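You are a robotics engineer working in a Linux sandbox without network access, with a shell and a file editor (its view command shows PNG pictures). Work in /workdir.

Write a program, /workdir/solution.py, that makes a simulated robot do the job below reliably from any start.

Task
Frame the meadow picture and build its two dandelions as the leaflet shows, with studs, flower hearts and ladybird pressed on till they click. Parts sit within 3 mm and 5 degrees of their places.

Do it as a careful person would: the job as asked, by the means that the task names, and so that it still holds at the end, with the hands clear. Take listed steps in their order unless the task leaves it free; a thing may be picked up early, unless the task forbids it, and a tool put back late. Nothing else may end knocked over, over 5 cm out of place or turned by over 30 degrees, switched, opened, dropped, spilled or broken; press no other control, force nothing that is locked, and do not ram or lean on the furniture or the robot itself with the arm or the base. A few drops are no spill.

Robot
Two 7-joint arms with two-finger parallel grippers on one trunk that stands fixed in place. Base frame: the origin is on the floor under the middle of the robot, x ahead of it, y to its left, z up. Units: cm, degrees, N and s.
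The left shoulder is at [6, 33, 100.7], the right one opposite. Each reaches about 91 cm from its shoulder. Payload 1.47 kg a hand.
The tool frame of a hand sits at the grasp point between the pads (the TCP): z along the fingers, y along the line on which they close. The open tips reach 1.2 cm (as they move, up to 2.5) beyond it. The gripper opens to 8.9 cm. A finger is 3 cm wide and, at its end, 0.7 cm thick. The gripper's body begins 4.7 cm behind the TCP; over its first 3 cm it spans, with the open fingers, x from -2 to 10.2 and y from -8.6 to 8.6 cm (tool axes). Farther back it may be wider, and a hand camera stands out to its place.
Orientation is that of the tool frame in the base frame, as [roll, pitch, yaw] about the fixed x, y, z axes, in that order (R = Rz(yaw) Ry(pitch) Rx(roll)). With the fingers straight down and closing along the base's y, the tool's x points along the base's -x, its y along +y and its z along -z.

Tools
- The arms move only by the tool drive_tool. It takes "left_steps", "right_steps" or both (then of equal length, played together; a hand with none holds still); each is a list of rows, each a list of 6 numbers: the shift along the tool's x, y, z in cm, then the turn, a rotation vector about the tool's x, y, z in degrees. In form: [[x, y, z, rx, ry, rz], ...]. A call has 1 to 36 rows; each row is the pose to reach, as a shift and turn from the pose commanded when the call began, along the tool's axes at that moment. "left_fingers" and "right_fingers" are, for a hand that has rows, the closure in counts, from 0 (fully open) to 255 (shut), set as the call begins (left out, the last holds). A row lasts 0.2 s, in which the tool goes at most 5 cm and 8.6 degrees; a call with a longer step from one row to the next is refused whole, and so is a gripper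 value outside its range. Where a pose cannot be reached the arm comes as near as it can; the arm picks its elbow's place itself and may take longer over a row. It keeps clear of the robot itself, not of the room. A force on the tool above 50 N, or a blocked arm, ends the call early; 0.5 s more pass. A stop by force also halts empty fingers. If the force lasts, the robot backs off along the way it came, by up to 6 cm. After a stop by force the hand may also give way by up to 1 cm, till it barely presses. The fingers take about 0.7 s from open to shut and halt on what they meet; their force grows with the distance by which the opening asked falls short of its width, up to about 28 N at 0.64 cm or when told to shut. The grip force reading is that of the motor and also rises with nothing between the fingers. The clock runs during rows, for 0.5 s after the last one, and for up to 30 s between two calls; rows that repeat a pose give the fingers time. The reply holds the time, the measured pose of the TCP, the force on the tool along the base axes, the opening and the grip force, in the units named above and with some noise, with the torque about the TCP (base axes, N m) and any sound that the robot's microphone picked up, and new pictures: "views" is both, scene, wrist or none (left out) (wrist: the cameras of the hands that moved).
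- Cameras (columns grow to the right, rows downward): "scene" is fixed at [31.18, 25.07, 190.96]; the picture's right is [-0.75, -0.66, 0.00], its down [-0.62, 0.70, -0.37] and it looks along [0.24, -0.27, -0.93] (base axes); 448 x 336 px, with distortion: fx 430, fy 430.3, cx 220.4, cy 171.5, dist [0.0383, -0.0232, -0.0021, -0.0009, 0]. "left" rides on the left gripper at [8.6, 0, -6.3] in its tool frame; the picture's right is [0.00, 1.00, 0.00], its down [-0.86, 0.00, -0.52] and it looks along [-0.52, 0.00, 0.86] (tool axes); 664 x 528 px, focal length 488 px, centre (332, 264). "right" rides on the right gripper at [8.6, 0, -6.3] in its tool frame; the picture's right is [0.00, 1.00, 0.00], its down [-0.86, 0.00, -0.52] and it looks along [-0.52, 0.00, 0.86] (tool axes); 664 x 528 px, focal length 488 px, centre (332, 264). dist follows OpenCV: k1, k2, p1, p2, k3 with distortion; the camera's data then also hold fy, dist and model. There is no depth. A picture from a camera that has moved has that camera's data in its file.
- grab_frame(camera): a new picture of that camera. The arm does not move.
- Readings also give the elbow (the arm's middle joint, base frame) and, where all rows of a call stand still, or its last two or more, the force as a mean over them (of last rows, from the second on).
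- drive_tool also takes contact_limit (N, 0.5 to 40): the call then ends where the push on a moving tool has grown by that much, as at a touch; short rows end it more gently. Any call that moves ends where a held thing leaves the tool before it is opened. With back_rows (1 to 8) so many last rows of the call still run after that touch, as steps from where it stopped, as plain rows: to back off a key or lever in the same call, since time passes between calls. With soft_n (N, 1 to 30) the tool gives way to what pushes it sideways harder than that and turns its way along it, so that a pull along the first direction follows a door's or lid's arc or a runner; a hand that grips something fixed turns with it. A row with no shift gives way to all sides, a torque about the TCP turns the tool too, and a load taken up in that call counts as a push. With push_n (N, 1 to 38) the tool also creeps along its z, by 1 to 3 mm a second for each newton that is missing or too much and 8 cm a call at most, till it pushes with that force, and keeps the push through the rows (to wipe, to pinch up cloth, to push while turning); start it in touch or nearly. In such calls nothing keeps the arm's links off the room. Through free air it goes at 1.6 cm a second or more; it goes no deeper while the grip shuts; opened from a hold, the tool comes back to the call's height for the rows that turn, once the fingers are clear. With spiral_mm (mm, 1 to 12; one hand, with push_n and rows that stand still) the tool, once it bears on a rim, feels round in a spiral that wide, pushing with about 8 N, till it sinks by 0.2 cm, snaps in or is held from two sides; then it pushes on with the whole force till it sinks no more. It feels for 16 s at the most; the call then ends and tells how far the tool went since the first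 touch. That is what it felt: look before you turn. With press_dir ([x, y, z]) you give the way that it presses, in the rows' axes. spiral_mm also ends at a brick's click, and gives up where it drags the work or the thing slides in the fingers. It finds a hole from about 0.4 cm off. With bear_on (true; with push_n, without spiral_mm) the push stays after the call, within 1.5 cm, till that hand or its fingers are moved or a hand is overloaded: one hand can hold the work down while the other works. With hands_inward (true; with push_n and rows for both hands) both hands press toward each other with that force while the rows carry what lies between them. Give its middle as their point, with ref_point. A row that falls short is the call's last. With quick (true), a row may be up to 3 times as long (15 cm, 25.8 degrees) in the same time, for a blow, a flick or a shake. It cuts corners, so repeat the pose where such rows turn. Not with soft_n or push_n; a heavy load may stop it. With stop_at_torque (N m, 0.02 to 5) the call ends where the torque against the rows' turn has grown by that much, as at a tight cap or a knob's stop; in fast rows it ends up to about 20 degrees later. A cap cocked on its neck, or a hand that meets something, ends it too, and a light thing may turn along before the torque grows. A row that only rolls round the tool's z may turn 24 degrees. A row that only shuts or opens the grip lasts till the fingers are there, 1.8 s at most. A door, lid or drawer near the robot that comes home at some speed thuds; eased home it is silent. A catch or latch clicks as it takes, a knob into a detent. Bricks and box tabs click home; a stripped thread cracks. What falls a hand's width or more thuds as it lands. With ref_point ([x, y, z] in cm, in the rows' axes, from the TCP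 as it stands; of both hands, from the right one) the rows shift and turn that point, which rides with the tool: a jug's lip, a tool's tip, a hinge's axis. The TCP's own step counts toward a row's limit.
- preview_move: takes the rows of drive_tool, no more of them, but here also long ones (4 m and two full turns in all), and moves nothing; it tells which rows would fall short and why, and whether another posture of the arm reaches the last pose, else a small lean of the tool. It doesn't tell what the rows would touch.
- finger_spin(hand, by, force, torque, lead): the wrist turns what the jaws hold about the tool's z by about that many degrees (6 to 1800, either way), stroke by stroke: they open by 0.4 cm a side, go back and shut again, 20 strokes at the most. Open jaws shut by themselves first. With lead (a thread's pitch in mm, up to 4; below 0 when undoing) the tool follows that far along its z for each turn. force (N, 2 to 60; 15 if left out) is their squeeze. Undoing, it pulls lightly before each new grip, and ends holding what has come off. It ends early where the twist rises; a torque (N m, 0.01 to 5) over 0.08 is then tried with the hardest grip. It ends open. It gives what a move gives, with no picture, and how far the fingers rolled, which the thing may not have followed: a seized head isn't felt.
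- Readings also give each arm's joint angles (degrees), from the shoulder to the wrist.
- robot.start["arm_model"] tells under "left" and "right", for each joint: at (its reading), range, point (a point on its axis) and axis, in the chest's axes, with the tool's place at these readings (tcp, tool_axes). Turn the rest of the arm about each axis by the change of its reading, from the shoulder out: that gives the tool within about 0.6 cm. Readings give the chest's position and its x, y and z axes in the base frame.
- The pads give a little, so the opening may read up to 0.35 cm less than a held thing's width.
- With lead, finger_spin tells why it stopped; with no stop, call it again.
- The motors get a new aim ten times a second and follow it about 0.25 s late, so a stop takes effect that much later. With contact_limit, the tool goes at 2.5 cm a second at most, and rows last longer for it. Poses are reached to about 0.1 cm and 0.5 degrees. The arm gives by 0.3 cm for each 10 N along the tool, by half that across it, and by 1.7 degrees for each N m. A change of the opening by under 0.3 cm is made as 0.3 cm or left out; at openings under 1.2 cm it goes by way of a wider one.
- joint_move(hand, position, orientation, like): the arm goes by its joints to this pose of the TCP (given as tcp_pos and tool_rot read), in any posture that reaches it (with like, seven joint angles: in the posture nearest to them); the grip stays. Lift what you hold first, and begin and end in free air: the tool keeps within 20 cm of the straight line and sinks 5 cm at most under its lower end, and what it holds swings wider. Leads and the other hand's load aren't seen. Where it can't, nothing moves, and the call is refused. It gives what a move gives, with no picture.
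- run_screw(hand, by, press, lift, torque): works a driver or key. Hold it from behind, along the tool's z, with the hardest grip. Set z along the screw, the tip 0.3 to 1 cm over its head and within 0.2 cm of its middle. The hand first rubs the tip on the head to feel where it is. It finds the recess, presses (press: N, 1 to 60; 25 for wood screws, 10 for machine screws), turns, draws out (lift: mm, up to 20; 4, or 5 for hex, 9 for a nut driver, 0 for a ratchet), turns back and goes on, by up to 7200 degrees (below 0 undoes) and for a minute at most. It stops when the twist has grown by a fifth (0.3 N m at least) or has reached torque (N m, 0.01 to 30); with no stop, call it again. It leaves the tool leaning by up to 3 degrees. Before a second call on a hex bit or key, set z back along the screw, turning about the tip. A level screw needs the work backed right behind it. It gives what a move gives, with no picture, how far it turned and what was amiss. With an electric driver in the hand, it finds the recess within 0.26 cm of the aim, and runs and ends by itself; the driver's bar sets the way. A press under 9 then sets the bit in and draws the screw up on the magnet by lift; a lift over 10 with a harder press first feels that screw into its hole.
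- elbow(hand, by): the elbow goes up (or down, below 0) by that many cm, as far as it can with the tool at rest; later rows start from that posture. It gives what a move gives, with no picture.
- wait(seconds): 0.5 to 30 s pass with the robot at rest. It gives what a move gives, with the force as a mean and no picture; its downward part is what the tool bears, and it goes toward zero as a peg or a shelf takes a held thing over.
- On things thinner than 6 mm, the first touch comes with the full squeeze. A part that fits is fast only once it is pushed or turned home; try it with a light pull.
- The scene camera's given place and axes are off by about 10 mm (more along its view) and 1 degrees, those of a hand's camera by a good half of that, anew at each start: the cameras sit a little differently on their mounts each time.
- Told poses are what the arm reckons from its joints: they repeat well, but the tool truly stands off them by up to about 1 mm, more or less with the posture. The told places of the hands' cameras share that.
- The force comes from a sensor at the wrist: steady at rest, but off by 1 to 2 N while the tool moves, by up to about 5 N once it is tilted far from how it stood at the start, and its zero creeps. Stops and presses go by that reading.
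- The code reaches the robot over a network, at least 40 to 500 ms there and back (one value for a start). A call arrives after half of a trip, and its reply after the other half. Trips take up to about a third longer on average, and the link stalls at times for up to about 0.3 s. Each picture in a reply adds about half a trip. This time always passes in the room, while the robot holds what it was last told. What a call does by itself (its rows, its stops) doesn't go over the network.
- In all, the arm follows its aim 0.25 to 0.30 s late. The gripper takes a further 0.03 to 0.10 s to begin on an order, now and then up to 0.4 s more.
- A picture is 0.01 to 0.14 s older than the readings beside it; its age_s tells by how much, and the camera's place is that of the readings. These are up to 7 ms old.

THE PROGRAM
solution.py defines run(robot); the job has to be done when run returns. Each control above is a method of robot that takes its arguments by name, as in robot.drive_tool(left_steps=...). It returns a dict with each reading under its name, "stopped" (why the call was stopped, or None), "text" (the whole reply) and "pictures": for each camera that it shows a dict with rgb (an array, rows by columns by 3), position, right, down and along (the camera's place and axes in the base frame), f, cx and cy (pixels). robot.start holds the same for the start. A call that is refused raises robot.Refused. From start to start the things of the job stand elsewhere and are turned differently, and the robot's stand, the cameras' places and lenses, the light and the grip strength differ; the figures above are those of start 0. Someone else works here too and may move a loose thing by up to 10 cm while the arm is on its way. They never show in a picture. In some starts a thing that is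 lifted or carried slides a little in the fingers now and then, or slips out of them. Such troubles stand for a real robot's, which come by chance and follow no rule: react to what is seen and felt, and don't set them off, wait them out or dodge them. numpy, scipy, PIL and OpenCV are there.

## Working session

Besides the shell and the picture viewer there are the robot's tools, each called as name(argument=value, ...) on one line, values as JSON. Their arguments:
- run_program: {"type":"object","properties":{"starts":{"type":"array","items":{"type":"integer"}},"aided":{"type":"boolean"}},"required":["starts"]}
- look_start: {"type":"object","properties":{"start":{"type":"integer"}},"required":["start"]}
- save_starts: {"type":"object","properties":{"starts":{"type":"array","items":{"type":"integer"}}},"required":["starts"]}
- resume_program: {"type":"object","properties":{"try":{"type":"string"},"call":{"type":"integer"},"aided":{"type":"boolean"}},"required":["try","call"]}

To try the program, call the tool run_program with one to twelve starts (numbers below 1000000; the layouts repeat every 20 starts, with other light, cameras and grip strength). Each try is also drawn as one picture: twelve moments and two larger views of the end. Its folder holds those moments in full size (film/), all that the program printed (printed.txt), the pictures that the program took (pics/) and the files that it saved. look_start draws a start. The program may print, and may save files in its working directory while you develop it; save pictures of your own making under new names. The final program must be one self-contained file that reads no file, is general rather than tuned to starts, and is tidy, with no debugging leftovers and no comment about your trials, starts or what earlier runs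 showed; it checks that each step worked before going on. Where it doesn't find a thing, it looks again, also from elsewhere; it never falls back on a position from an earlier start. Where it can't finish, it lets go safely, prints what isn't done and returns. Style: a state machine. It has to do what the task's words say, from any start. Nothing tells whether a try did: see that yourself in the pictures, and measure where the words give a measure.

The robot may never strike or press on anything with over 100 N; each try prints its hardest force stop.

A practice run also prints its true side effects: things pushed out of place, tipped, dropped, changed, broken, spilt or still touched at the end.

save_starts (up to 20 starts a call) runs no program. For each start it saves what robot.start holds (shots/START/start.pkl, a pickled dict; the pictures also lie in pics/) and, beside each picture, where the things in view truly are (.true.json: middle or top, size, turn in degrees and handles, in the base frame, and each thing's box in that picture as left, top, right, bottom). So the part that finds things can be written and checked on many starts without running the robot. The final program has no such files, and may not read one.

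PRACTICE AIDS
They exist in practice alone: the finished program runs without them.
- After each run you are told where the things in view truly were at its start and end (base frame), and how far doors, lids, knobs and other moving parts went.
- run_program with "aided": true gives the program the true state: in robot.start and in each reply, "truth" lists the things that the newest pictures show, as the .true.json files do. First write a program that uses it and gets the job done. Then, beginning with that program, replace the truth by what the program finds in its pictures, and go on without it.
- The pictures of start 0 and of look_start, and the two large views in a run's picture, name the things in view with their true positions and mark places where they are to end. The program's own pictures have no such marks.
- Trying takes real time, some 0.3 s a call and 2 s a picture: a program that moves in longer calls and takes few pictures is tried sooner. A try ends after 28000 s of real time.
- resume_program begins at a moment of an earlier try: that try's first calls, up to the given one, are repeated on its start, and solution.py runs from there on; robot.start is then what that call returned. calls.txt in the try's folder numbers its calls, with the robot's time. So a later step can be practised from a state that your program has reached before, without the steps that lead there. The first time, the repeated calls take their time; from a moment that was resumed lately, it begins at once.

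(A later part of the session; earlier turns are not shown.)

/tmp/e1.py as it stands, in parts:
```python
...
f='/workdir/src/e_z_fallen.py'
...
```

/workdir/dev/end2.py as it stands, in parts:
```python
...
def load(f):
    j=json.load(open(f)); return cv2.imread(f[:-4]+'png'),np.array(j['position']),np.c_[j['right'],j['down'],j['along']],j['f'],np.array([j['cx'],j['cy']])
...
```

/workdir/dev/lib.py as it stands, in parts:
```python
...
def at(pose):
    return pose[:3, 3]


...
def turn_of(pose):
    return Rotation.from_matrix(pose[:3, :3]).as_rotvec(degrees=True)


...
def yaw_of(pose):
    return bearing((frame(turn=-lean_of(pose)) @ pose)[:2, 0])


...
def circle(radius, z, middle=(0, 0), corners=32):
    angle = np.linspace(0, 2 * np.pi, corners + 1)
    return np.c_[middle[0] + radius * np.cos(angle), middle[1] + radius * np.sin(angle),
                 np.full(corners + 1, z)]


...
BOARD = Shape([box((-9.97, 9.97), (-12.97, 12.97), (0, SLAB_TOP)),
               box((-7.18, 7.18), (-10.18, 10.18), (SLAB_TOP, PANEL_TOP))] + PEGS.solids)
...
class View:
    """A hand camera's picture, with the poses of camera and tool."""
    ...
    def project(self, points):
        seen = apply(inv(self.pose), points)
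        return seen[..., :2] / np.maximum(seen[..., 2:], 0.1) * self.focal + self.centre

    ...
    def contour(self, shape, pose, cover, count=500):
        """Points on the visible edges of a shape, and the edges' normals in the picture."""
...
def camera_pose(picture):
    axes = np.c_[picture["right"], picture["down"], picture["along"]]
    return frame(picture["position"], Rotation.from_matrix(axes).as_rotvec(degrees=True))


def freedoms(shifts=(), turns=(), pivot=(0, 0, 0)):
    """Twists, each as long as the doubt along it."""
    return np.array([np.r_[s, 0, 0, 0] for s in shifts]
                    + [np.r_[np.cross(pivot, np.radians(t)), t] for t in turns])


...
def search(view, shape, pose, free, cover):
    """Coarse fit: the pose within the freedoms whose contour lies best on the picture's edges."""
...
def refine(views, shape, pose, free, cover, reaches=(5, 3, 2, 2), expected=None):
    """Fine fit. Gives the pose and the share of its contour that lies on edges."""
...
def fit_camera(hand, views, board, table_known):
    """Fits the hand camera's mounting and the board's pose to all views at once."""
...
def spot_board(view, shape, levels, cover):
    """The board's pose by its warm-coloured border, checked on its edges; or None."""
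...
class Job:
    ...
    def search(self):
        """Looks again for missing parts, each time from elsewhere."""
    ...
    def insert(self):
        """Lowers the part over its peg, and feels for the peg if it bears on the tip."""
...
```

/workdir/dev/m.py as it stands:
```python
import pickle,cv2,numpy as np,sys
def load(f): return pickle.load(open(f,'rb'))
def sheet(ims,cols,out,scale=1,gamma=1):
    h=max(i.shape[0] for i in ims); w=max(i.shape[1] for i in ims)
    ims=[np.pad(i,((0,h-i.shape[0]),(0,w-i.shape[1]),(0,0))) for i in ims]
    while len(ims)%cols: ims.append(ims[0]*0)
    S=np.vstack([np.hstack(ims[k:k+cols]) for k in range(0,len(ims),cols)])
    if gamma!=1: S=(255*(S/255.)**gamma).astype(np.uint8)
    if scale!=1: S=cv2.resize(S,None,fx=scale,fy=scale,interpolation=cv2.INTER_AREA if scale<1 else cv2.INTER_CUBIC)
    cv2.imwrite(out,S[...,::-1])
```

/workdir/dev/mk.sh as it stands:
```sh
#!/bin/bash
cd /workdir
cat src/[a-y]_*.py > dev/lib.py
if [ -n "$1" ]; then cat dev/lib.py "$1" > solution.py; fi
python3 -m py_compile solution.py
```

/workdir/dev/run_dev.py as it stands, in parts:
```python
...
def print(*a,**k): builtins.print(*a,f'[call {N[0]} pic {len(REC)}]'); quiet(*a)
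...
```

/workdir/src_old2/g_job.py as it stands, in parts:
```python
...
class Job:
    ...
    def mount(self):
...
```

View /workdir/v/s1.png

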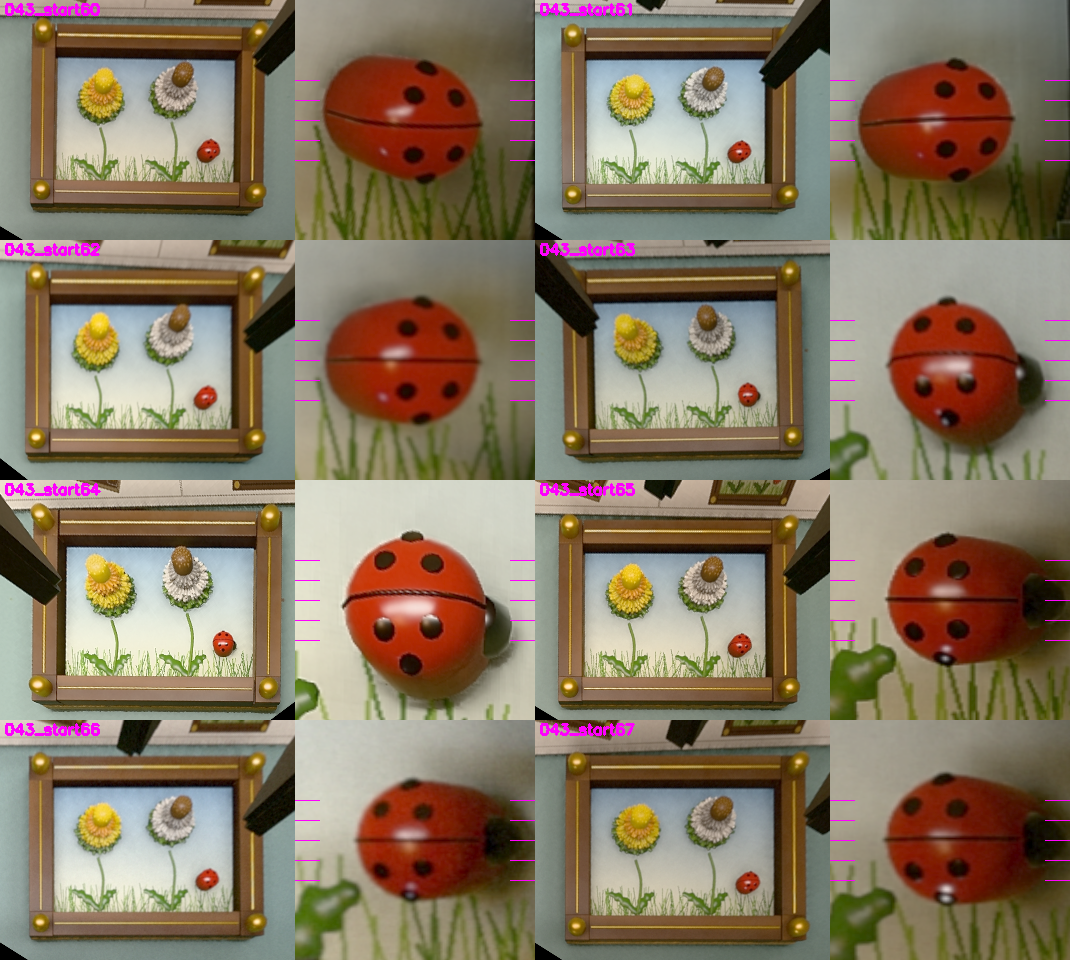

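run_program(starts=[68,69,70,71,72,73,74,75])

```text
start 68: the program ran to its end; ended at 862 s after 466 calls; force stops 0; side effects: none; picture: runs/044_start68/film.png
truly, at the start (base frame, cm): long frame rail middle [42.3, 6.6, 74.9], turned 92.0 degrees; short frame rail middle [62.9, -16.0, 74.9], turned 3.0 degrees; long frame rail middle [48.2, -0.6, 74.9], turned -90.0 degrees; short frame rail middle [67.8, -34.4, 74.9], turned 125.0 degrees; calyx middle [40.7, 42.5, 74.4], turned -26.0 degrees; wide petal ring middle [67.5, 30.5, 74.4], turned -61.0 degrees; small petal ring middle [60.6, 31.6, 74.4], turned -175.0 degrees; calyx middle [78.0, 34.7, 74.4], turned 161.0 degrees; wide petal ring middle [65.2, 20.0, 74.4], turned 138.0 degrees; small petal ring middle [57.2, 40.8, 74.4], turned 77.0 degrees; corner stud middle [35.8, 14.3, 74.7], turned -108.0 degrees; corner stud middle [42.1, -28.2, 74.7], turned -37.0 degrees; corner stud middle [41.2, -21.0, 74.7], turned -109.0 degrees; corner stud middle [51.5, -23.5, 74.7], turned 111.0 degrees; flower heart middle [57.6, 22.3, 74.7], turned -123.0 degrees; flower heart middle [51.6, 34.1, 74.7], turned -77.0 degrees
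truly, at the end (base frame, cm): long frame rail middle [70.3, 1.4, 76.1], turned -90.0 degrees; short frame rail middle [61.5, -10.3, 76.1], turned 0.0 degrees; long frame rail middle [52.9, 1.5, 76.1], turned -90.0 degrees; short frame rail middle [61.6, 13.2, 76.1], turned 180.0 degrees; calyx middle [64.5, -1.7, 76.1], turned -57.0 degrees; wide petal ring middle [63.7, 6.5, 77.0], turned -91.0 degrees; small petal ring middle [63.7, 6.5, 77.9], turned 155.0 degrees; calyx middle [63.8, 6.5, 76.1], turned 115.0 degrees; wide petal ring middle [64.5, -1.6, 77.0], turned 107.0 degrees; small petal ring middle [64.5, -1.7, 77.9], turned 32.0 degrees; corner stud middle [52.9, 13.1, 77.7], turned -122.0 degrees; corner stud middle [70.3, 13.1, 77.7], turned -8.0 degrees; corner stud middle [70.2, -10.3, 77.7], turned -80.0 degrees; corner stud middle [52.8, -10.3, 77.7], turned 126.0 degrees; flower heart middle [63.8, 6.6, 79.2], turned -18.0 degrees; flower heart middle [64.5, -1.6, 79.2], turned -76.0 degrees
The picture is finished.

start 69: the program ran to its end; ended at 865 s after 473 calls; force stops 0; side effects: none; picture: runs/044_start69/film.png
truly, at the start (base frame, cm): long frame rail middle [40.1, 2.6, 74.9], turned -88.0 degrees; short frame rail middle [59.5, -22.7, 74.9], turned -3.0 degrees; long frame rail middle [45.9, 0.9, 74.9], turned -88.0 degrees; short frame rail middle [62.2, -27.8, 74.9], turned 0.0 degrees; calyx middle [74.2, 14.5, 74.4], turned -83.0 degrees; wide petal ring middle [44.3, 20.6, 74.4], turned 7.0 degrees; small petal ring middle [77.8, 21.5, 74.4], turned -150.0 degrees; calyx middle [57.2, 18.7, 74.4], turned 41.0 degrees; wide petal ring middle [48.2, 31.1, 74.4], turned 38.0 degrees; small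 petal ring middle [59.2, 37.6, 74.4], turned -17.0 degrees; corner stud middle [42.8, -15.1, 74.7], turned -26.0 degrees; corner stud middle [45.4, -38.6, 74.7], turned -101.0 degrees; corner stud middle [52.3, -34.0, 74.7], turned 102.0 degrees; corner stud middle [49.1, -30.0, 74.7], turned -89.0 degrees; flower heart middle [66.1, 32.0, 74.7], turned -44.0 degrees; flower heart middle [64.0, 15.6, 74.7], turned -61.0 degrees
truly, at the end (base frame, cm): long frame rail middle [70.3, -3.7, 76.1], turned 90.0 degrees; short frame rail middle [61.5, -15.3, 76.1], turned -1.0 degrees; long frame rail middle [53.0, -3.5, 76.1], turned -90.0 degrees; short frame rail middle [61.7, 8.1, 76.1], turned 179.0 degrees; calyx middle [64.6, -6.6, 76.1], turned -99.0 degrees; wide petal ring middle [63.8, 1.5, 77.0], turned -9.0 degrees; small petal ring middle [63.8, 1.5, 77.9], turned 180.0 degrees; calyx middle [63.8, 1.5, 76.1], turned 11.0 degrees; wide petal ring middle [64.5, -6.6, 77.0], turned 7.0 degrees; small petal ring middle [64.5, -6.6, 77.9], turned -62.0 degrees; corner stud middle [52.8, -15.3, 77.7], turned -27.0 degrees; corner stud middle [70.3, 8.0, 77.7], turned -55.0 degrees; corner stud middle [52.9, 8.1, 77.7], turned 147.0 degrees; corner stud middle [70.2, -15.4, 77.7], turned -75.0 degrees; flower heart middle [63.8, 1.6, 79.2], turned -74.0 degrees; flower heart middle [64.6, -6.6, 79.2], turned -47.0 degrees
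PICK: the grey small ring is not where it was
The picture is finished.

start 70: the program ran to its end; ended at 925 s after 457 calls; force stops 0; side effects: none; picture: runs/044_start70/film.png
truly, at the start (base frame, cm): long frame rail middle [40.1, -6.8, 74.9], turned -92.0 degrees; short frame rail middle [50.1, -31.7, 74.9], turned 93.0 degrees; long frame rail middle [47.0, -1.7, 74.9], turned -95.0 degrees; short frame rail middle [71.0, -35.7, 74.9], turned 21.0 degrees; calyx middle [63.8, 24.7, 74.4], turned 164.0 degrees; wide petal ring middle [42.5, 28.5, 74.4], turned -83.0 degrees; small petal ring middle [67.0, 15.9, 74.4], turned -158.0 degrees; calyx middle [61.0, 36.3, 74.4], turned 18.0 degrees; wide petal ring middle [55.4, 19.9, 74.4], turned 80.0 degrees; small petal ring middle [47.5, 16.9, 74.4], turned -12.0 degrees; corner stud middle [61.0, -43.3, 74.7], turned 41.0 degrees; corner stud middle [43.2, -31.2, 74.7], turned 88.0 degrees; corner stud middle [50.5, -47.3, 74.7], turned -25.0 degrees; corner stud middle [45.4, -43.5, 74.7], turned -148.0 degrees; flower heart middle [39.7, 20.2, 74.7], turned 12.0 degrees; flower heart middle [56.7, 29.0, 74.7], turned -82.0 degrees
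truly, at the end (base frame, cm): long frame rail middle [70.6, -3.5, 76.1], turned 90.0 degrees; short frame rail middle [61.8, -15.3, 76.1], turned -180.0 degrees; long frame rail middle [53.1, -3.6, 76.1], turned -90.0 degrees; short frame rail middle [61.9, 8.3, 76.1], turned 0.0 degrees; calyx middle [64.1, 1.7, 76.1], turned 134.0 degrees; wide petal ring middle [64.0, 1.7, 77.0], turned -97.0 degrees; small petal ring middle [64.0, 1.7, 77.9], turned -173.0 degrees; calyx middle [64.8, -6.5, 76.1], turned -12.0 degrees; wide petal ring middle [64.9, -6.5, 77.0], turned 65.0 degrees; small petal ring middle [64.9, -6.5, 77.9], turned -27.0 degrees; corner stud middle [70.5, -15.2, 77.7], turned 101.0 degrees; corner stud middle [53.1, -15.2, 77.7], turned 102.0 degrees; corner stud middle [70.5, 8.2, 77.7], turned 97.0 degrees; corner stud middle [53.1, 8.2, 77.7], turned -88.0 degrees; flower heart middle [64.0, 1.7, 79.2], turned 10.0 degrees; flower heart middle [64.8, -6.5, 79.2], turned -111.0 degrees
The picture is finished.

start 71: the program ran to its end; ended at 1235 s after 550 calls; force stops 0; side effects: none; picture: runs/044_start71/film.png
truly, at the start (base frame, cm): long frame rail middle [45.5, -8.4, 74.9], turned -82.0 degrees; short frame rail middle [66.1, -47.7, 74.9], turned 72.0 degrees; long frame rail middle [53.4, -11.0, 74.9], turned -90.0 degrees; short frame rail middle [65.1, -32.8, 74.9], turned 4.0 degrees; calyx middle [53.3, 16.5, 74.4], turned 98.0 degrees; wide petal ring middle [83.4, 16.8, 74.4], turned 98.0 degrees; small petal ring middle [61.9, 11.1, 74.4], turned -173.0 degrees; calyx middle [71.3, 22.7, 74.4], turned 69.0 degrees; wide petal ring middle [46.8, 28.7, 74.4], turned 174.0 degrees;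 small petal ring middle [75.1, 11.5, 74.4], turned -95.0 degrees; corner stud middle [70.6, -25.3, 74.7], turned 144.0 degrees; corner stud middle [56.2, -42.7, 74.7], turned -30.0 degrees; corner stud middle [47.6, -29.3, 74.7], turned -161.0 degrees; flower heart middle [63.6, 26.9, 74.7], turned 29.0 degrees; flower heart middle [64.1, 16.5, 74.7], turned -85.0 degrees; ladybird button middle [65.9, -26.0, 74.8], turned -148.0 degrees
truly, at the end (base frame, cm): long frame rail middle [75.3, -8.7, 76.1], turned 90.0 degrees; short frame rail middle [66.6, 3.2, 76.1], turned 180.0 degrees; long frame rail middle [57.9, -8.6, 76.1], turned -90.0 degrees; short frame rail middle [66.5, -20.3, 76.1], turned 0.0 degrees; calyx middle [68.7, -3.3, 76.1], turned 83.0 degrees; wide petal ring middle [68.7, -3.4, 77.0], turned 67.0 degrees; small petal ring middle [68.7, -3.4, 77.9], turned 172.0 degrees; calyx middle [69.5, -11.6, 76.1], turned 54.0 degrees; wide petal ring middle [69.5, -11.6, 77.0], turned 143.0 degrees; small petal ring middle [69.5, -11.6, 77.9], turned -110.0 degrees; corner stud middle [75.2, -20.3, 77.7], turned 143.0 degrees; corner stud middle [75.3, 3.1, 77.7], turned -43.0 degrees; corner stud middle [57.9, 3.2, 77.7], turned 13.0 degrees; corner stud middle [57.8, -20.2, 77.7], turned -146.0 degrees; flower heart middle [68.7, -3.4, 79.2], turned -2.0 degrees; flower heart middle [69.5, -11.6, 79.2], turned -116.0 degrees
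INSERT: stopped in row 1 (right hand): the held thing left the tool; the commanded pose is now the measured one
PICK: the fingers hold 1.20 cm, not a ladybird
The picture is finished.

start 72: the program ran to its end; ended at 1065 s after 517 calls; force stops 0; side effects: none; picture: runs/044_start72/film.png
truly, at the start (base frame, cm): long frame rail middle [41.5, -12.1, 74.9], turned -85.0 degrees; short frame rail middle [60.7, -32.2, 74.9], turned 11.0 degrees; long frame rail middle [47.0, -14.4, 74.9], turned -90.0 degrees; short frame rail middle [68.4, -43.6, 74.9], turned 173.0 degrees; calyx middle [51.4, 13.8, 74.4], turned 174.0 degrees; wide petal ring middle [71.6, 14.5, 74.4], turned -130.0 degrees; small petal ring middle [45.2, 23.9, 74.4], turned -132.0 degrees; calyx middle [61.2, 11.6, 74.4], turned -63.0 degrees; wide petal ring middle [65.5, 24.6, 74.4], turned -110.0 degrees; small petal ring middle [47.8, 4.1, 74.4], turned 81.0 degrees; corner stud middle [48.4, -49.1, 74.7], turned 39.0 degrees; corner stud middle [52.5, -39.2, 74.7], turned -132.0 degrees; corner stud middle [37.2, -36.8, 74.7], turned -84.0 degrees; corner stud middle [47.2, -53.5, 74.7], turned -129.0 degrees; flower heart middle [84.1, 11.4, 74.7], turned -133.0 degrees; flower heart middle [35.8, -5.4, 74.7], turned 141.0 degrees
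truly, at the end (base frame, cm): long frame rail middle [70.3, -13.4, 76.1], turned -90.0 degrees; short frame rail middle [61.6, -25.1, 76.1], turned 0.0 degrees; long frame rail middle [53.0, -13.4, 76.1], turned -90.0 degrees; short frame rail middle [61.6, -1.7, 76.1], turned -180.0 degrees; calyx middle [64.6, -16.4, 76.1], turned 130.0 degrees; wide petal ring middle [63.8, -8.2, 77.0], turned -150.0 degrees; small petal ring middle [63.7, -8.1, 77.9], turned -162.0 degrees; calyx middle [63.8, -8.2, 76.1], turned -92.0 degrees; wide petal ring middle [64.6, -16.4, 77.0], turned -140.0 degrees; small petal ring middle [64.6, -16.4, 77.9], turned 50.0 degrees; corner stud middle [70.3, -25.1, 77.7], turned 70.0 degrees; corner stud middle [52.9, -25.1, 77.7], turned -116.0 degrees; corner stud middle [52.9, -1.7, 77.7], turned -40.0 degrees; corner stud middle [70.3, -1.7, 77.7], turned -98.0 degrees; flower heart middle [63.8, -8.2, 79.2], turned 120.0 degrees; flower heart middle [64.6, -16.4, 79.2], turned 112.0 degrees
PICK: the fingers hold 4.49 cm, not a calyx
The picture is finished.

start 73: the program ran to its end; ended at 1033 s after 515 calls; force stops 0; side effects: none; picture: runs/044_start73/film.png
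truly, at the start (base frame, cm): long frame rail middle [45.0, 10.2, 74.9], turned -100.0 degrees; short frame rail middle [69.8, -28.6, 74.9], turned 76.0 degrees; long frame rail middle [52.9, -2.0, 74.9], turned -92.0 degrees; short frame rail middle [53.8, -35.0, 74.9], turned 0.0 degrees; calyx middle [64.2, 21.1, 74.4], turned 151.0 degrees; wide petal ring middle [89.8, 33.0, 74.4], turned 128.0 degrees; small petal ring middle [54.4, 26.8, 74.4], turned -113.0 degrees; calyx middle [48.1, 35.8, 74.4], turned -77.0 degrees; wide petal ring middle [62.0, 30.4, 74.4], turned 11.0 degrees; small petal ring middle [44.5, 27.2, 74.4], turned 134.0 degrees; corner stud middle [69.0, -14.7, 74.7], turned 105.0 degrees; corner stud middle [43.8, -15.3, 74.7], turned -8.0 degrees; corner stud middle [46.4, -10.3, 74.7], turned -34.0 degrees; corner stud middle [55.7, -24.9, 74.7], turned 2.0 degrees; flower heart middle [72.2, 31.8, 74.7], turned 78.0 degrees; flower heart middle [66.7, 41.9, 74.7], turned 174.0 degrees
truly, at the end (base frame, cm): long frame rail middle [75.4, 1.2, 76.1], turned 90.0 degrees; short frame rail middle [66.6, -10.5, 76.1], turned 180.0 degrees; long frame rail middle [58.0, 1.4, 76.1], turned -90.0 degrees; short frame rail middle [66.7, 13.0, 76.1], turned 180.0 degrees; calyx middle [68.8, 6.4, 76.1], turned 150.0 degrees; wide petal ring middle [68.9, 6.4, 77.0], turned 99.0 degrees; small petal ring middle [68.8, 6.4, 77.9], turned -141.0 degrees; calyx middle [69.5, -1.8, 76.1], turned -107.0 degrees; wide petal ring middle [69.5, -1.8, 77.0], turned -17.0 degrees; small petal ring middle [69.5, -1.8, 77.9], turned 103.0 degrees; corner stud middle [75.3, -10.5, 77.7], turned 104.0 degrees; corner stud middle [58.0, 13.0, 77.7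], turned 7.0 degrees; corner stud middle [57.9, -10.4, 77.7], turned -34.0 degrees; corner stud middle [75.4, 12.9, 77.7], turned 31.0 degrees; flower heart middle [68.9, 6.5, 79.2], turned -13.0 degrees; flower heart middle [69.6, -1.7, 79.2], turned 129.0 degrees
PICK: the fingers hold 4.52 cm, not a calyx
ALIGN: stopped in row 4 (left hand): the held thing left the tool; the commanded pose is now the measured one
The picture is finished.

start 74: the program ran to its end; ended at 1077 s after 546 calls; force stops 0; side effects: none; picture: runs/044_start74/film.png
truly, at the start (base frame, cm): long frame rail middle [42.4, 3.6, 74.9], turned -92.0 degrees; short frame rail middle [61.5, -16.2, 74.9], turned -4.0 degrees; long frame rail middle [48.4, -0.7, 74.9], turned -89.0 degrees; short frame rail middle [60.4, -28.0, 74.9], turned 4.0 degrees; calyx middle [44.3, 27.5, 74.4], turned -14.0 degrees; wide petal ring middle [69.5, 24.6, 74.4], turned -120.0 degrees; small petal ring middle [85.5, 27.0, 74.4], turned -160.0 degrees; calyx middle [62.0, 38.5, 74.4], turned 49.0 degrees; wide petal ring middle [43.2, 38.6, 74.4], turned 132.0 degrees; small petal ring middle [77.1, 31.8, 74.4], turned 149.0 degrees; corner stud middle [37.5, -7.5, 74.7], turned -150.0 degrees; corner stud middle [39.7, -19.9, 74.7], turned 58.0 degrees; corner stud middle [42.1, -39.5, 74.7], turned 74.0 degrees; corner stud middle [41.2, -15.8, 74.7], turned 153.0 degrees; flower heart middle [60.1, 21.4, 74.7], turned 143.0 degrees; flower heart middle [35.6, 23.8, 74.7], turned 165.0 degrees
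truly, at the end (base frame, cm): long frame rail middle [53.0, 1.6, 76.1], turned -89.0 degrees; short frame rail middle [62.0, -9.9, 76.1], turned 1.0 degrees; long frame rail middle [70.4, 2.0, 76.1], turned -89.0 degrees; short frame rail middle [61.5, 13.6, 76.1], turned -179.0 degrees; calyx middle [63.8, 7.0, 76.1], turned -43.0 degrees; wide petal ring middle [63.8, 7.0, 77.0], turned -134.0 degrees; small petal ring middle [63.8, 7.0, 77.9], turned -180.0 degrees; calyx middle [64.8, -1.1, 76.1], turned 20.0 degrees; wide petal ring middle [64.8, -1.1, 77.0], turned 103.0 degrees; small petal ring middle [64.8, -1.1, 77.9], turned 109.0 degrees; corner stud middle [70.6, -9.7, 77.7], turned -150.0 degrees; corner stud middle [52.8, 13.4, 77.7], turned 90.0 degrees; corner stud middle [70.2, 13.7, 77.7], turned 150.0 degrees; corner stud middle [53.2, -10.0, 77.7], turned 155.0 degrees; flower heart middle [63.8, 7.1, 79.2], turned 54.0 degrees; flower heart middle [64.7, -1.1, 79.2], turned 151.0 degrees
ALIGN: stopped in row 4 (left hand): the held thing left the tool; the commanded pose is now the measured one
PICK: the fingers hold 1.60 cm, not a long rail
No way was found to take the long rail.
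The picture is finished.

start 75: the program ran to its end; ended at 633 s after 282 calls; force stops 0; side effects: none; picture: runs/044_start75/film.png
truly, at the start (base frame, cm): long frame rail middle [46.6, 2.2, 74.9], turned -89.0 degrees; short frame rail middle [66.2, -17.1, 74.9], turned 5.0 degrees; long frame rail middle [52.9, -0.7, 74.9], turned -92.0 degrees; short frame rail middle [70.3, -31.4, 74.9], turned 130.0 degrees; calyx middle [48.8, 32.6, 74.4], turned -28.0 degrees; wide petal ring middle [67.0, 30.1, 74.4], turned -162.0 degrees; small petal ring middle [56.6, 23.3, 74.4], turned -89.0 degrees; calyx middle [86.7, 30.9, 74.4], turned -112.0 degrees; wide petal ring middle [69.3, 20.9, 74.4], turned -133.0 degrees; small petal ring middle [43.6, 24.9, 74.4], turned 160.0 degrees; corner stud middle [58.1, -27.9, 74.7], turned 19.0 degrees; corner stud middle [54.0, -31.4, 74.7], turned 163.0 degrees; corner stud middle [44.1, -36.1, 74.7], turned 144.0 degrees; corner stud middle [54.2, -22.0, 74.7], turned 30.0 degrees; flower heart middle [55.4, 36.2, 74.7], turned -34.0 degrees; flower heart middle [41.3, 11.6, 74.7], turned 9.0 degrees
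truly, at the end (base frame, cm): long frame rail middle [46.6, 2.2, 74.9], turned -89.0 degrees; short frame rail middle [66.2, -17.1, 74.9], turned 5.0 degrees; long frame rail middle [52.9, -0.7, 74.9], turned -92.0 degrees; short frame rail middle [70.3, -31.4, 74.9], turned 130.0 degrees; calyx middle [48.8, 32.6, 74.4], turned -28.0 degrees; wide petal ring middle [67.0, 30.1, 74.4], turned -162.0 degrees; small petal ring middle [56.6, 23.3, 74.4], turned -89.0 degrees; calyx middle [86.7, 30.9, 74.4], turned -112.0 degrees; wide petal ring middle [69.3, 20.9, 74.4], turned -133.0 degrees; small petal ring middle [43.6, 24.9, 74.4], turned 160.0 degrees; corner stud middle [58.1, -27.9, 74.7], turned 19.0 degrees; corner stud middle [54.0, -31.4, 74.7], turned 163.0 degrees; corner stud middle [44.1, -36.1, 74.7], turned 144.0 degrees; corner stud middle [54.2, -22.0, 74.7], turned 30.0 degrees; flower heart middle [55.4, 36.2, 74.7], turned -34.0 degrees; flower heart middle [41.3, 11.6, 74.7], turned 9.0 degrees
CALIBRATE: the pictures of the board don't agree
CALIBRATE: the pictures of the board don't agree
CALIBRATE: the pictures of the board don't agree
CALIBRATE: the pictures of the board don't agree
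CALIBRATE: the pictures of the board don't agree
CALIBRATE: the pictures of the board don't agree
CALIBRATE: the pictures of the board don't agree
CALIBRATE: the pictures of the board don't agree
CALIBRATE: the pictures of the board don't agree
CALIBRATE: the pictures of the board don't agree
CALIBRATE: the pictures of the board don't agree
CALIBRATE: the pictures of the board don't agree
CALIBRATE: the pictures of the board don't agree
CALIBRATE: the pictures of the board don't agree
CALIBRATE: the pictures of the board don't agree
CALIBRATE: the pictures of the board don't agree
CALIBRATE: the pictures of the board don't agree
CALIBRATE: the pictures of the board don't agree
CALIBRATE: the pictures of the board don't agree
CALIBRATE: the pictures of the board don't agree
CALIBRATE: the pictures of the board don't agree
CALIBRATE: the pictures of the board don't agree
CALIBRATE: the pictures of the board don't agree
  return _methods._mean(a, axis=axis, dtype=dtype,
  ret = ret.dtype.type(ret / rcount)
Not done: long rail (near side), long rail (far side), short rail (right side), short rail (left side), stud (near right corner), stud (far right corner), stud (near left corner), stud (far left corner), calyx (left flower), calyx (right flower), yellow wide ring (left flower), white wide ring (right flower), orange small ring (left flower), grey small ring (right flower), yellow heart (left flower), brown heart (right flower), ladybird (meadow)
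```

```bash
cd /workdir && ls runs/044_start75/pics | head -30; head -40 runs/044_start75/calls.txt | cut -c1-100 | tr '\n' ';'; python3 - <<'EOF'
import cv2,glob,numpy as np
fs=sorted(glob.glob('/workdir/runs/044_start75/pics/*t.png'))[2:8]
print(fs)
ims=[cv2.resize(cv2.imread(f),None,fx=.7,fy=.7) for f in fs]
cv2.imwrite('/workdir/v/s1.png',np.vstack([np.hstack(ims[:3]),np.hstack(ims[3:6])]))
EOF
```

```text
000_left.json
000_left.png
000_right.json
000_right.png
000_scene.json
000_scene.png
005_right.json
005_right.png
008_right.json
008_right.png
010_right.json
010_right.png
013_right.json
013_right.png
015_right.json
015_right.png
021_right.json
021_right.png
023_right.json
023_right.png
026_right.json
026_right.png
029_right.json
029_right.png
031_right.json
031_right.png
037_right.json
037_right.png
039_right.json
039_right.png
1 1.3 s drive_tool;2 7.2 s joint_move;3 9.5 s joint_move;4 10.5 s drive_tool;5 14.3 s joint_move;6 15.3 s drive_tool;7 18.0 s joint_move;8 19.0 s drive_tool;9 21.5 s joint_move;10 22.5 s drive_tool;11 25.3 s joint_move;12 26.3 s drive_tool;13 28.9 s drive_tool;14 29.9 s joint_move;15 35.3 s joint_move;16 36.3 s drive_tool;17 40.1 s joint_move;18 41.1 s drive_tool;19 43.8 s joint_move;20 44.8 s drive_tool;21 47.3 s joint_move;22 48.3 s drive_tool;23 51.1 s joint_move;24 52.2 s drive_tool;25 54.7 s drive_tool;26 55.7 s joint_move;27 61.1 s joint_move;28 62.1 s drive_tool;29 65.8 s joint_move;30 66.9 s drive_tool;31 69.6 s joint_move;32 70.6 s drive_tool;33 73.1 s joint_move;34 74.3 s drive_tool;35 77.1 s joint_move;36 78.1 s drive_tool;37 80.6 s drive_tool;38 81.7 s joint_move;39 87.0 s joint_move;40 88.1 s drive_tool;['/workdir/runs/044_start75/pics/005_right.png', '/workdir/runs/044_start75/pics/008_right.png', '/workdir/runs/044_start75/pics/010_right.png',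 '/workdir/runs/044_start75/pics/013_right.png', '/workdir/runs/044_start75/pics/015_right.png', '/workdir/runs/044_start75/pics/021_right.png']
```

View /workdir/v/s1.png

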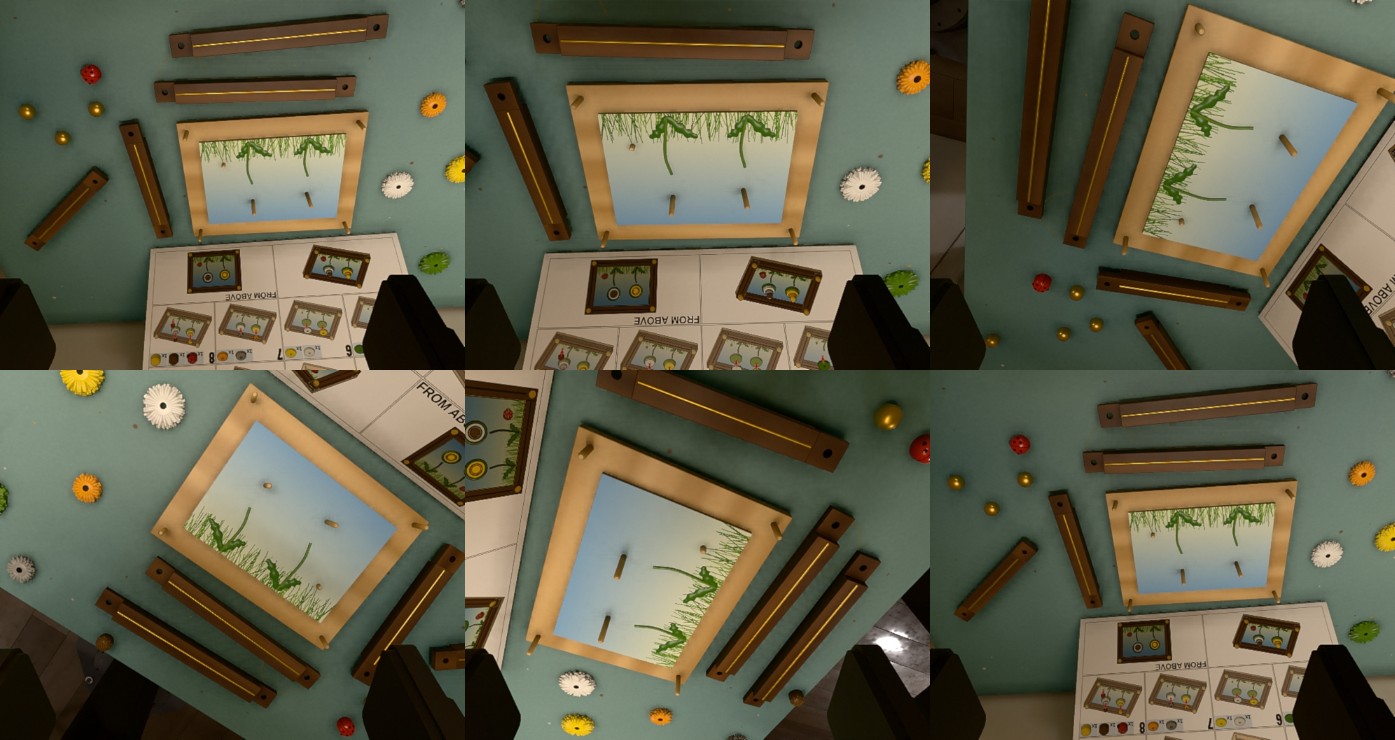

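```bash
cd /workdir && dev/mk.sh && cat dev/ld.py | head -40; cat > dev/pl.py <<'EOF'
# views from a run's pics folder
import sys,glob,json,pickle; sys.path.insert(0,'/workdir/dev')
from lib import *
import lib
class FH:
    def __init__(s,run,name):
        s.name=name; s.side=1 if name=='left' else -1; s.width=8.88; s.camera_error=np.eye(4); s.doubt=.5; s.table=s.table_colour=None
        s.mount=np.eye(4); s.mount[:3,:3]=Rotation.from_matrix(np.c_[(0,1,0),(-.857,0,-.515),(-.515,0,.857)]).as_matrix(); s.mount[:3,3]=(8.6,0,-6.3)
def pview(hand,f):
    p=json.load(open(f)); p['rgb']=cv2.imread(f[:-4]+'png')[...,::-1].copy()
    hand.pose=camera_pose(p)@inv(hand.mount)
    return View(hand,p)
def files(run,name): return sorted(glob.glob(f'/workdir/runs/{run}/pics/*{name}.json'),key=lambda f:int(f.split('/')[-1].split('_')[0]))[1:]
def draw(view,shape,pose):
    im=(255*(view.rgb/255.)**.75).astype(np.uint8); p,n=view.contour(shape,pose,[],900)
    for u in view.project(p)[::2]: cv2.circle(im,tuple(np.rint(u*16).astype(int)),14,(255,0,255),-1,cv2.LINE_AA,4)
    return im[...,::-1]
np.set_printoptions(precision=2,suppress=True,linewidth=150)
EOF
cat > dev/t50.py <<'EOF'
from pl import *
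lib.log=lambda *a: print(*[np.round(x,2) if not isinstance(x,str) else x for x in a])
run=sys.argv[1]; fs=files(run,'right')
for k in (0,5):
    h=FH(run,'right'); V=[pview(h,f) for f in fs[k:k+5]]
    b=spot_board(V[0],BOARD,np.arange(64,85,2.5),[]); print('spot',at(b),yaw_of(b))
    ims=[draw(V[0],BOARD,b)]
    coarse, fine = freedoms(0.9 * np.eye(3), [Z * 0.7]), freedoms(np.eye(3), np.eye(3))
    for v in V[1:]:
        p,s=refine([v], BOARD, search(v, BOARD, b, coarse, []), fine, [], (6, 4, 3, 2)); print(round(s,2),at(p),turn_of(p)); ims.append(draw(v,BOARD,p))
    try: fit_camera(h,V[1:],b,False)
    except Trouble as e: print(e)
    if k==0: cv2.imwrite('/workdir/v/s1.png',cv2.resize(np.vstack([np.hstack(ims[:3]),np.hstack(ims[3:]+[ims[0]*0])]),None,fx=.7,fy=.7))
EOF
export OMP_NUM_THREADS=1; python3 dev/t50.py 044_start75
```

```text
import sys; sys.path.insert(0,'/workdir/dev'); import os; os.chdir("/workdir")
from lib import *; import pickle,time,glob,json
from m import sheet,load
np.set_printoptions(suppress=True,linewidth=200)
class FH:
    def __init__(s,r): s.mount=r['mount']; s.camera_error=r['err'].copy(); s.doubt=0; s.width=8.9
def mkview(h,d):
    h.width=d['width']; T=d['told']; h.pose=T@inv(h.mount)
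    return View(h,dict(rgb=d['rgb'],f=d['f'],cx=332,cy=264,position=at(T),right=T[:3,0],down=T[:3,1],along=T[:3,2]))
def loadrec(path):
    rec=load(path); out={}
    for n in ('right','left'):
        h=FH(rec[n]); h.name=n; out[n]=(h,[mkview(h,d) for d in rec[n]['views']],rec[n]['board'])
    return out
def draw(v,items,scale=1,gamma=0.8,cover=[]):
    im=(255*(v.rgb/255.)**gamma).astype(np.uint8)
    if scale!=1: im=cv2.resize(im,None,fx=scale,fy=scale,interpolation=cv2.INTER_CUBIC)
    for shape,pose in items:
        p,n=v.contour(shape,pose,cover,900)
        for u in (v.project(p)+.5)*scale-.5: cv2.circle(im,tuple(np.rint(u*16).astype(int)),8,(255,0,255),-1,cv2.LINE_AA,4)
    return im

def scatter(rows,out='v/s1.png'):
    im=np.full((900,1800,3),230,np.uint8)
    f=[lambda a,b,l:(int(100+(a+.2)*380),int(150-b*280)),lambda a,b,l:(int(1000+(a+.2)*380),int(350-l*330))]
    for k in (0,1):
        for a in np.arange(-.25,1.9,.25): p=f[k](a,0,0); cv2.line(im,(p[0],0),(p[0],900),(190,190,190)); cv2.putText(im,'%.2f'%a,(p[0],890),0,.4,(0,0,0))
        for y in np.arange(-2.5,1.1,.25): p=f[k](-.4,y,y); cv2.line(im,(k*900,p[1]),(k*900+900,p[1]),(190,190,190)); cv2.putText(im,'%.2f'%y,(k*900,p[1]),0,.4,(0,0,0))
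        for n,a,b,l,c in rows:
            p=f[k](a,b,l); cv2.circle(im,p,7,tuple(int(x) for x in c),-1); cv2.putText(im,n,(p[0]-4,p[1]+4),0,.4,(0,0,0) if sum(c)>250 else (255,255,255))
    cv2.imwrite(out,im[...,::-1])

K={k.name:k for k in KINDS}
def recs(run):
    R=load(sorted(glob.glob(f'runs/{run}/rec.pkl') or glob.glob(f'runs/{run}*/rec.pkl'))[0])['views']
    for r in R:
        if r['rgb'].ndim<3: r['rgb']=cv2.imdecode(r['rgb'],1)
    return R
def setup(r):
    h=FH(r); h.table_colour=r['colour']; h.name=r['hand']; v=mkview(h,r)
spot [65.03  0.56 74.87] 0.26988616803183657
0.96 [65.3   0.57 75.05] [-0.48  0.87  0.25]
0.99 [65.39  2.38 74.94] [0.53 0.66 0.21]
0.61 [64.12  2.72 75.32] [ 0.46 -0.38  0.41]
0.99 [67.88  0.76 75.03] [-0.59 -0.78  0.23]
cal [2.09 1.64 3.98 2.56] [66.34  1.92 68.62] 4.36 [-1.82 -2.57  6.35]
the pictures of the board don't agree
spot [65.04  0.57 74.87] 0.2640315683793293
0.94 [65.3   0.58 75.03] [-0.47  0.89  0.26]
0.99 [65.39  2.37 74.97] [0.52 0.65 0.2 ]
0.6 [64.11  2.73 75.32] [ 0.43 -0.41  0.36]
0.99 [67.88  0.78 75.01] [-0.57 -0.76  0.23]
cal [2.09 1.7  4.08 2.62] [66.33  1.94 68.55] 4.44 [-1.88 -2.61  6.42]
the pictures of the board don't agree
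```

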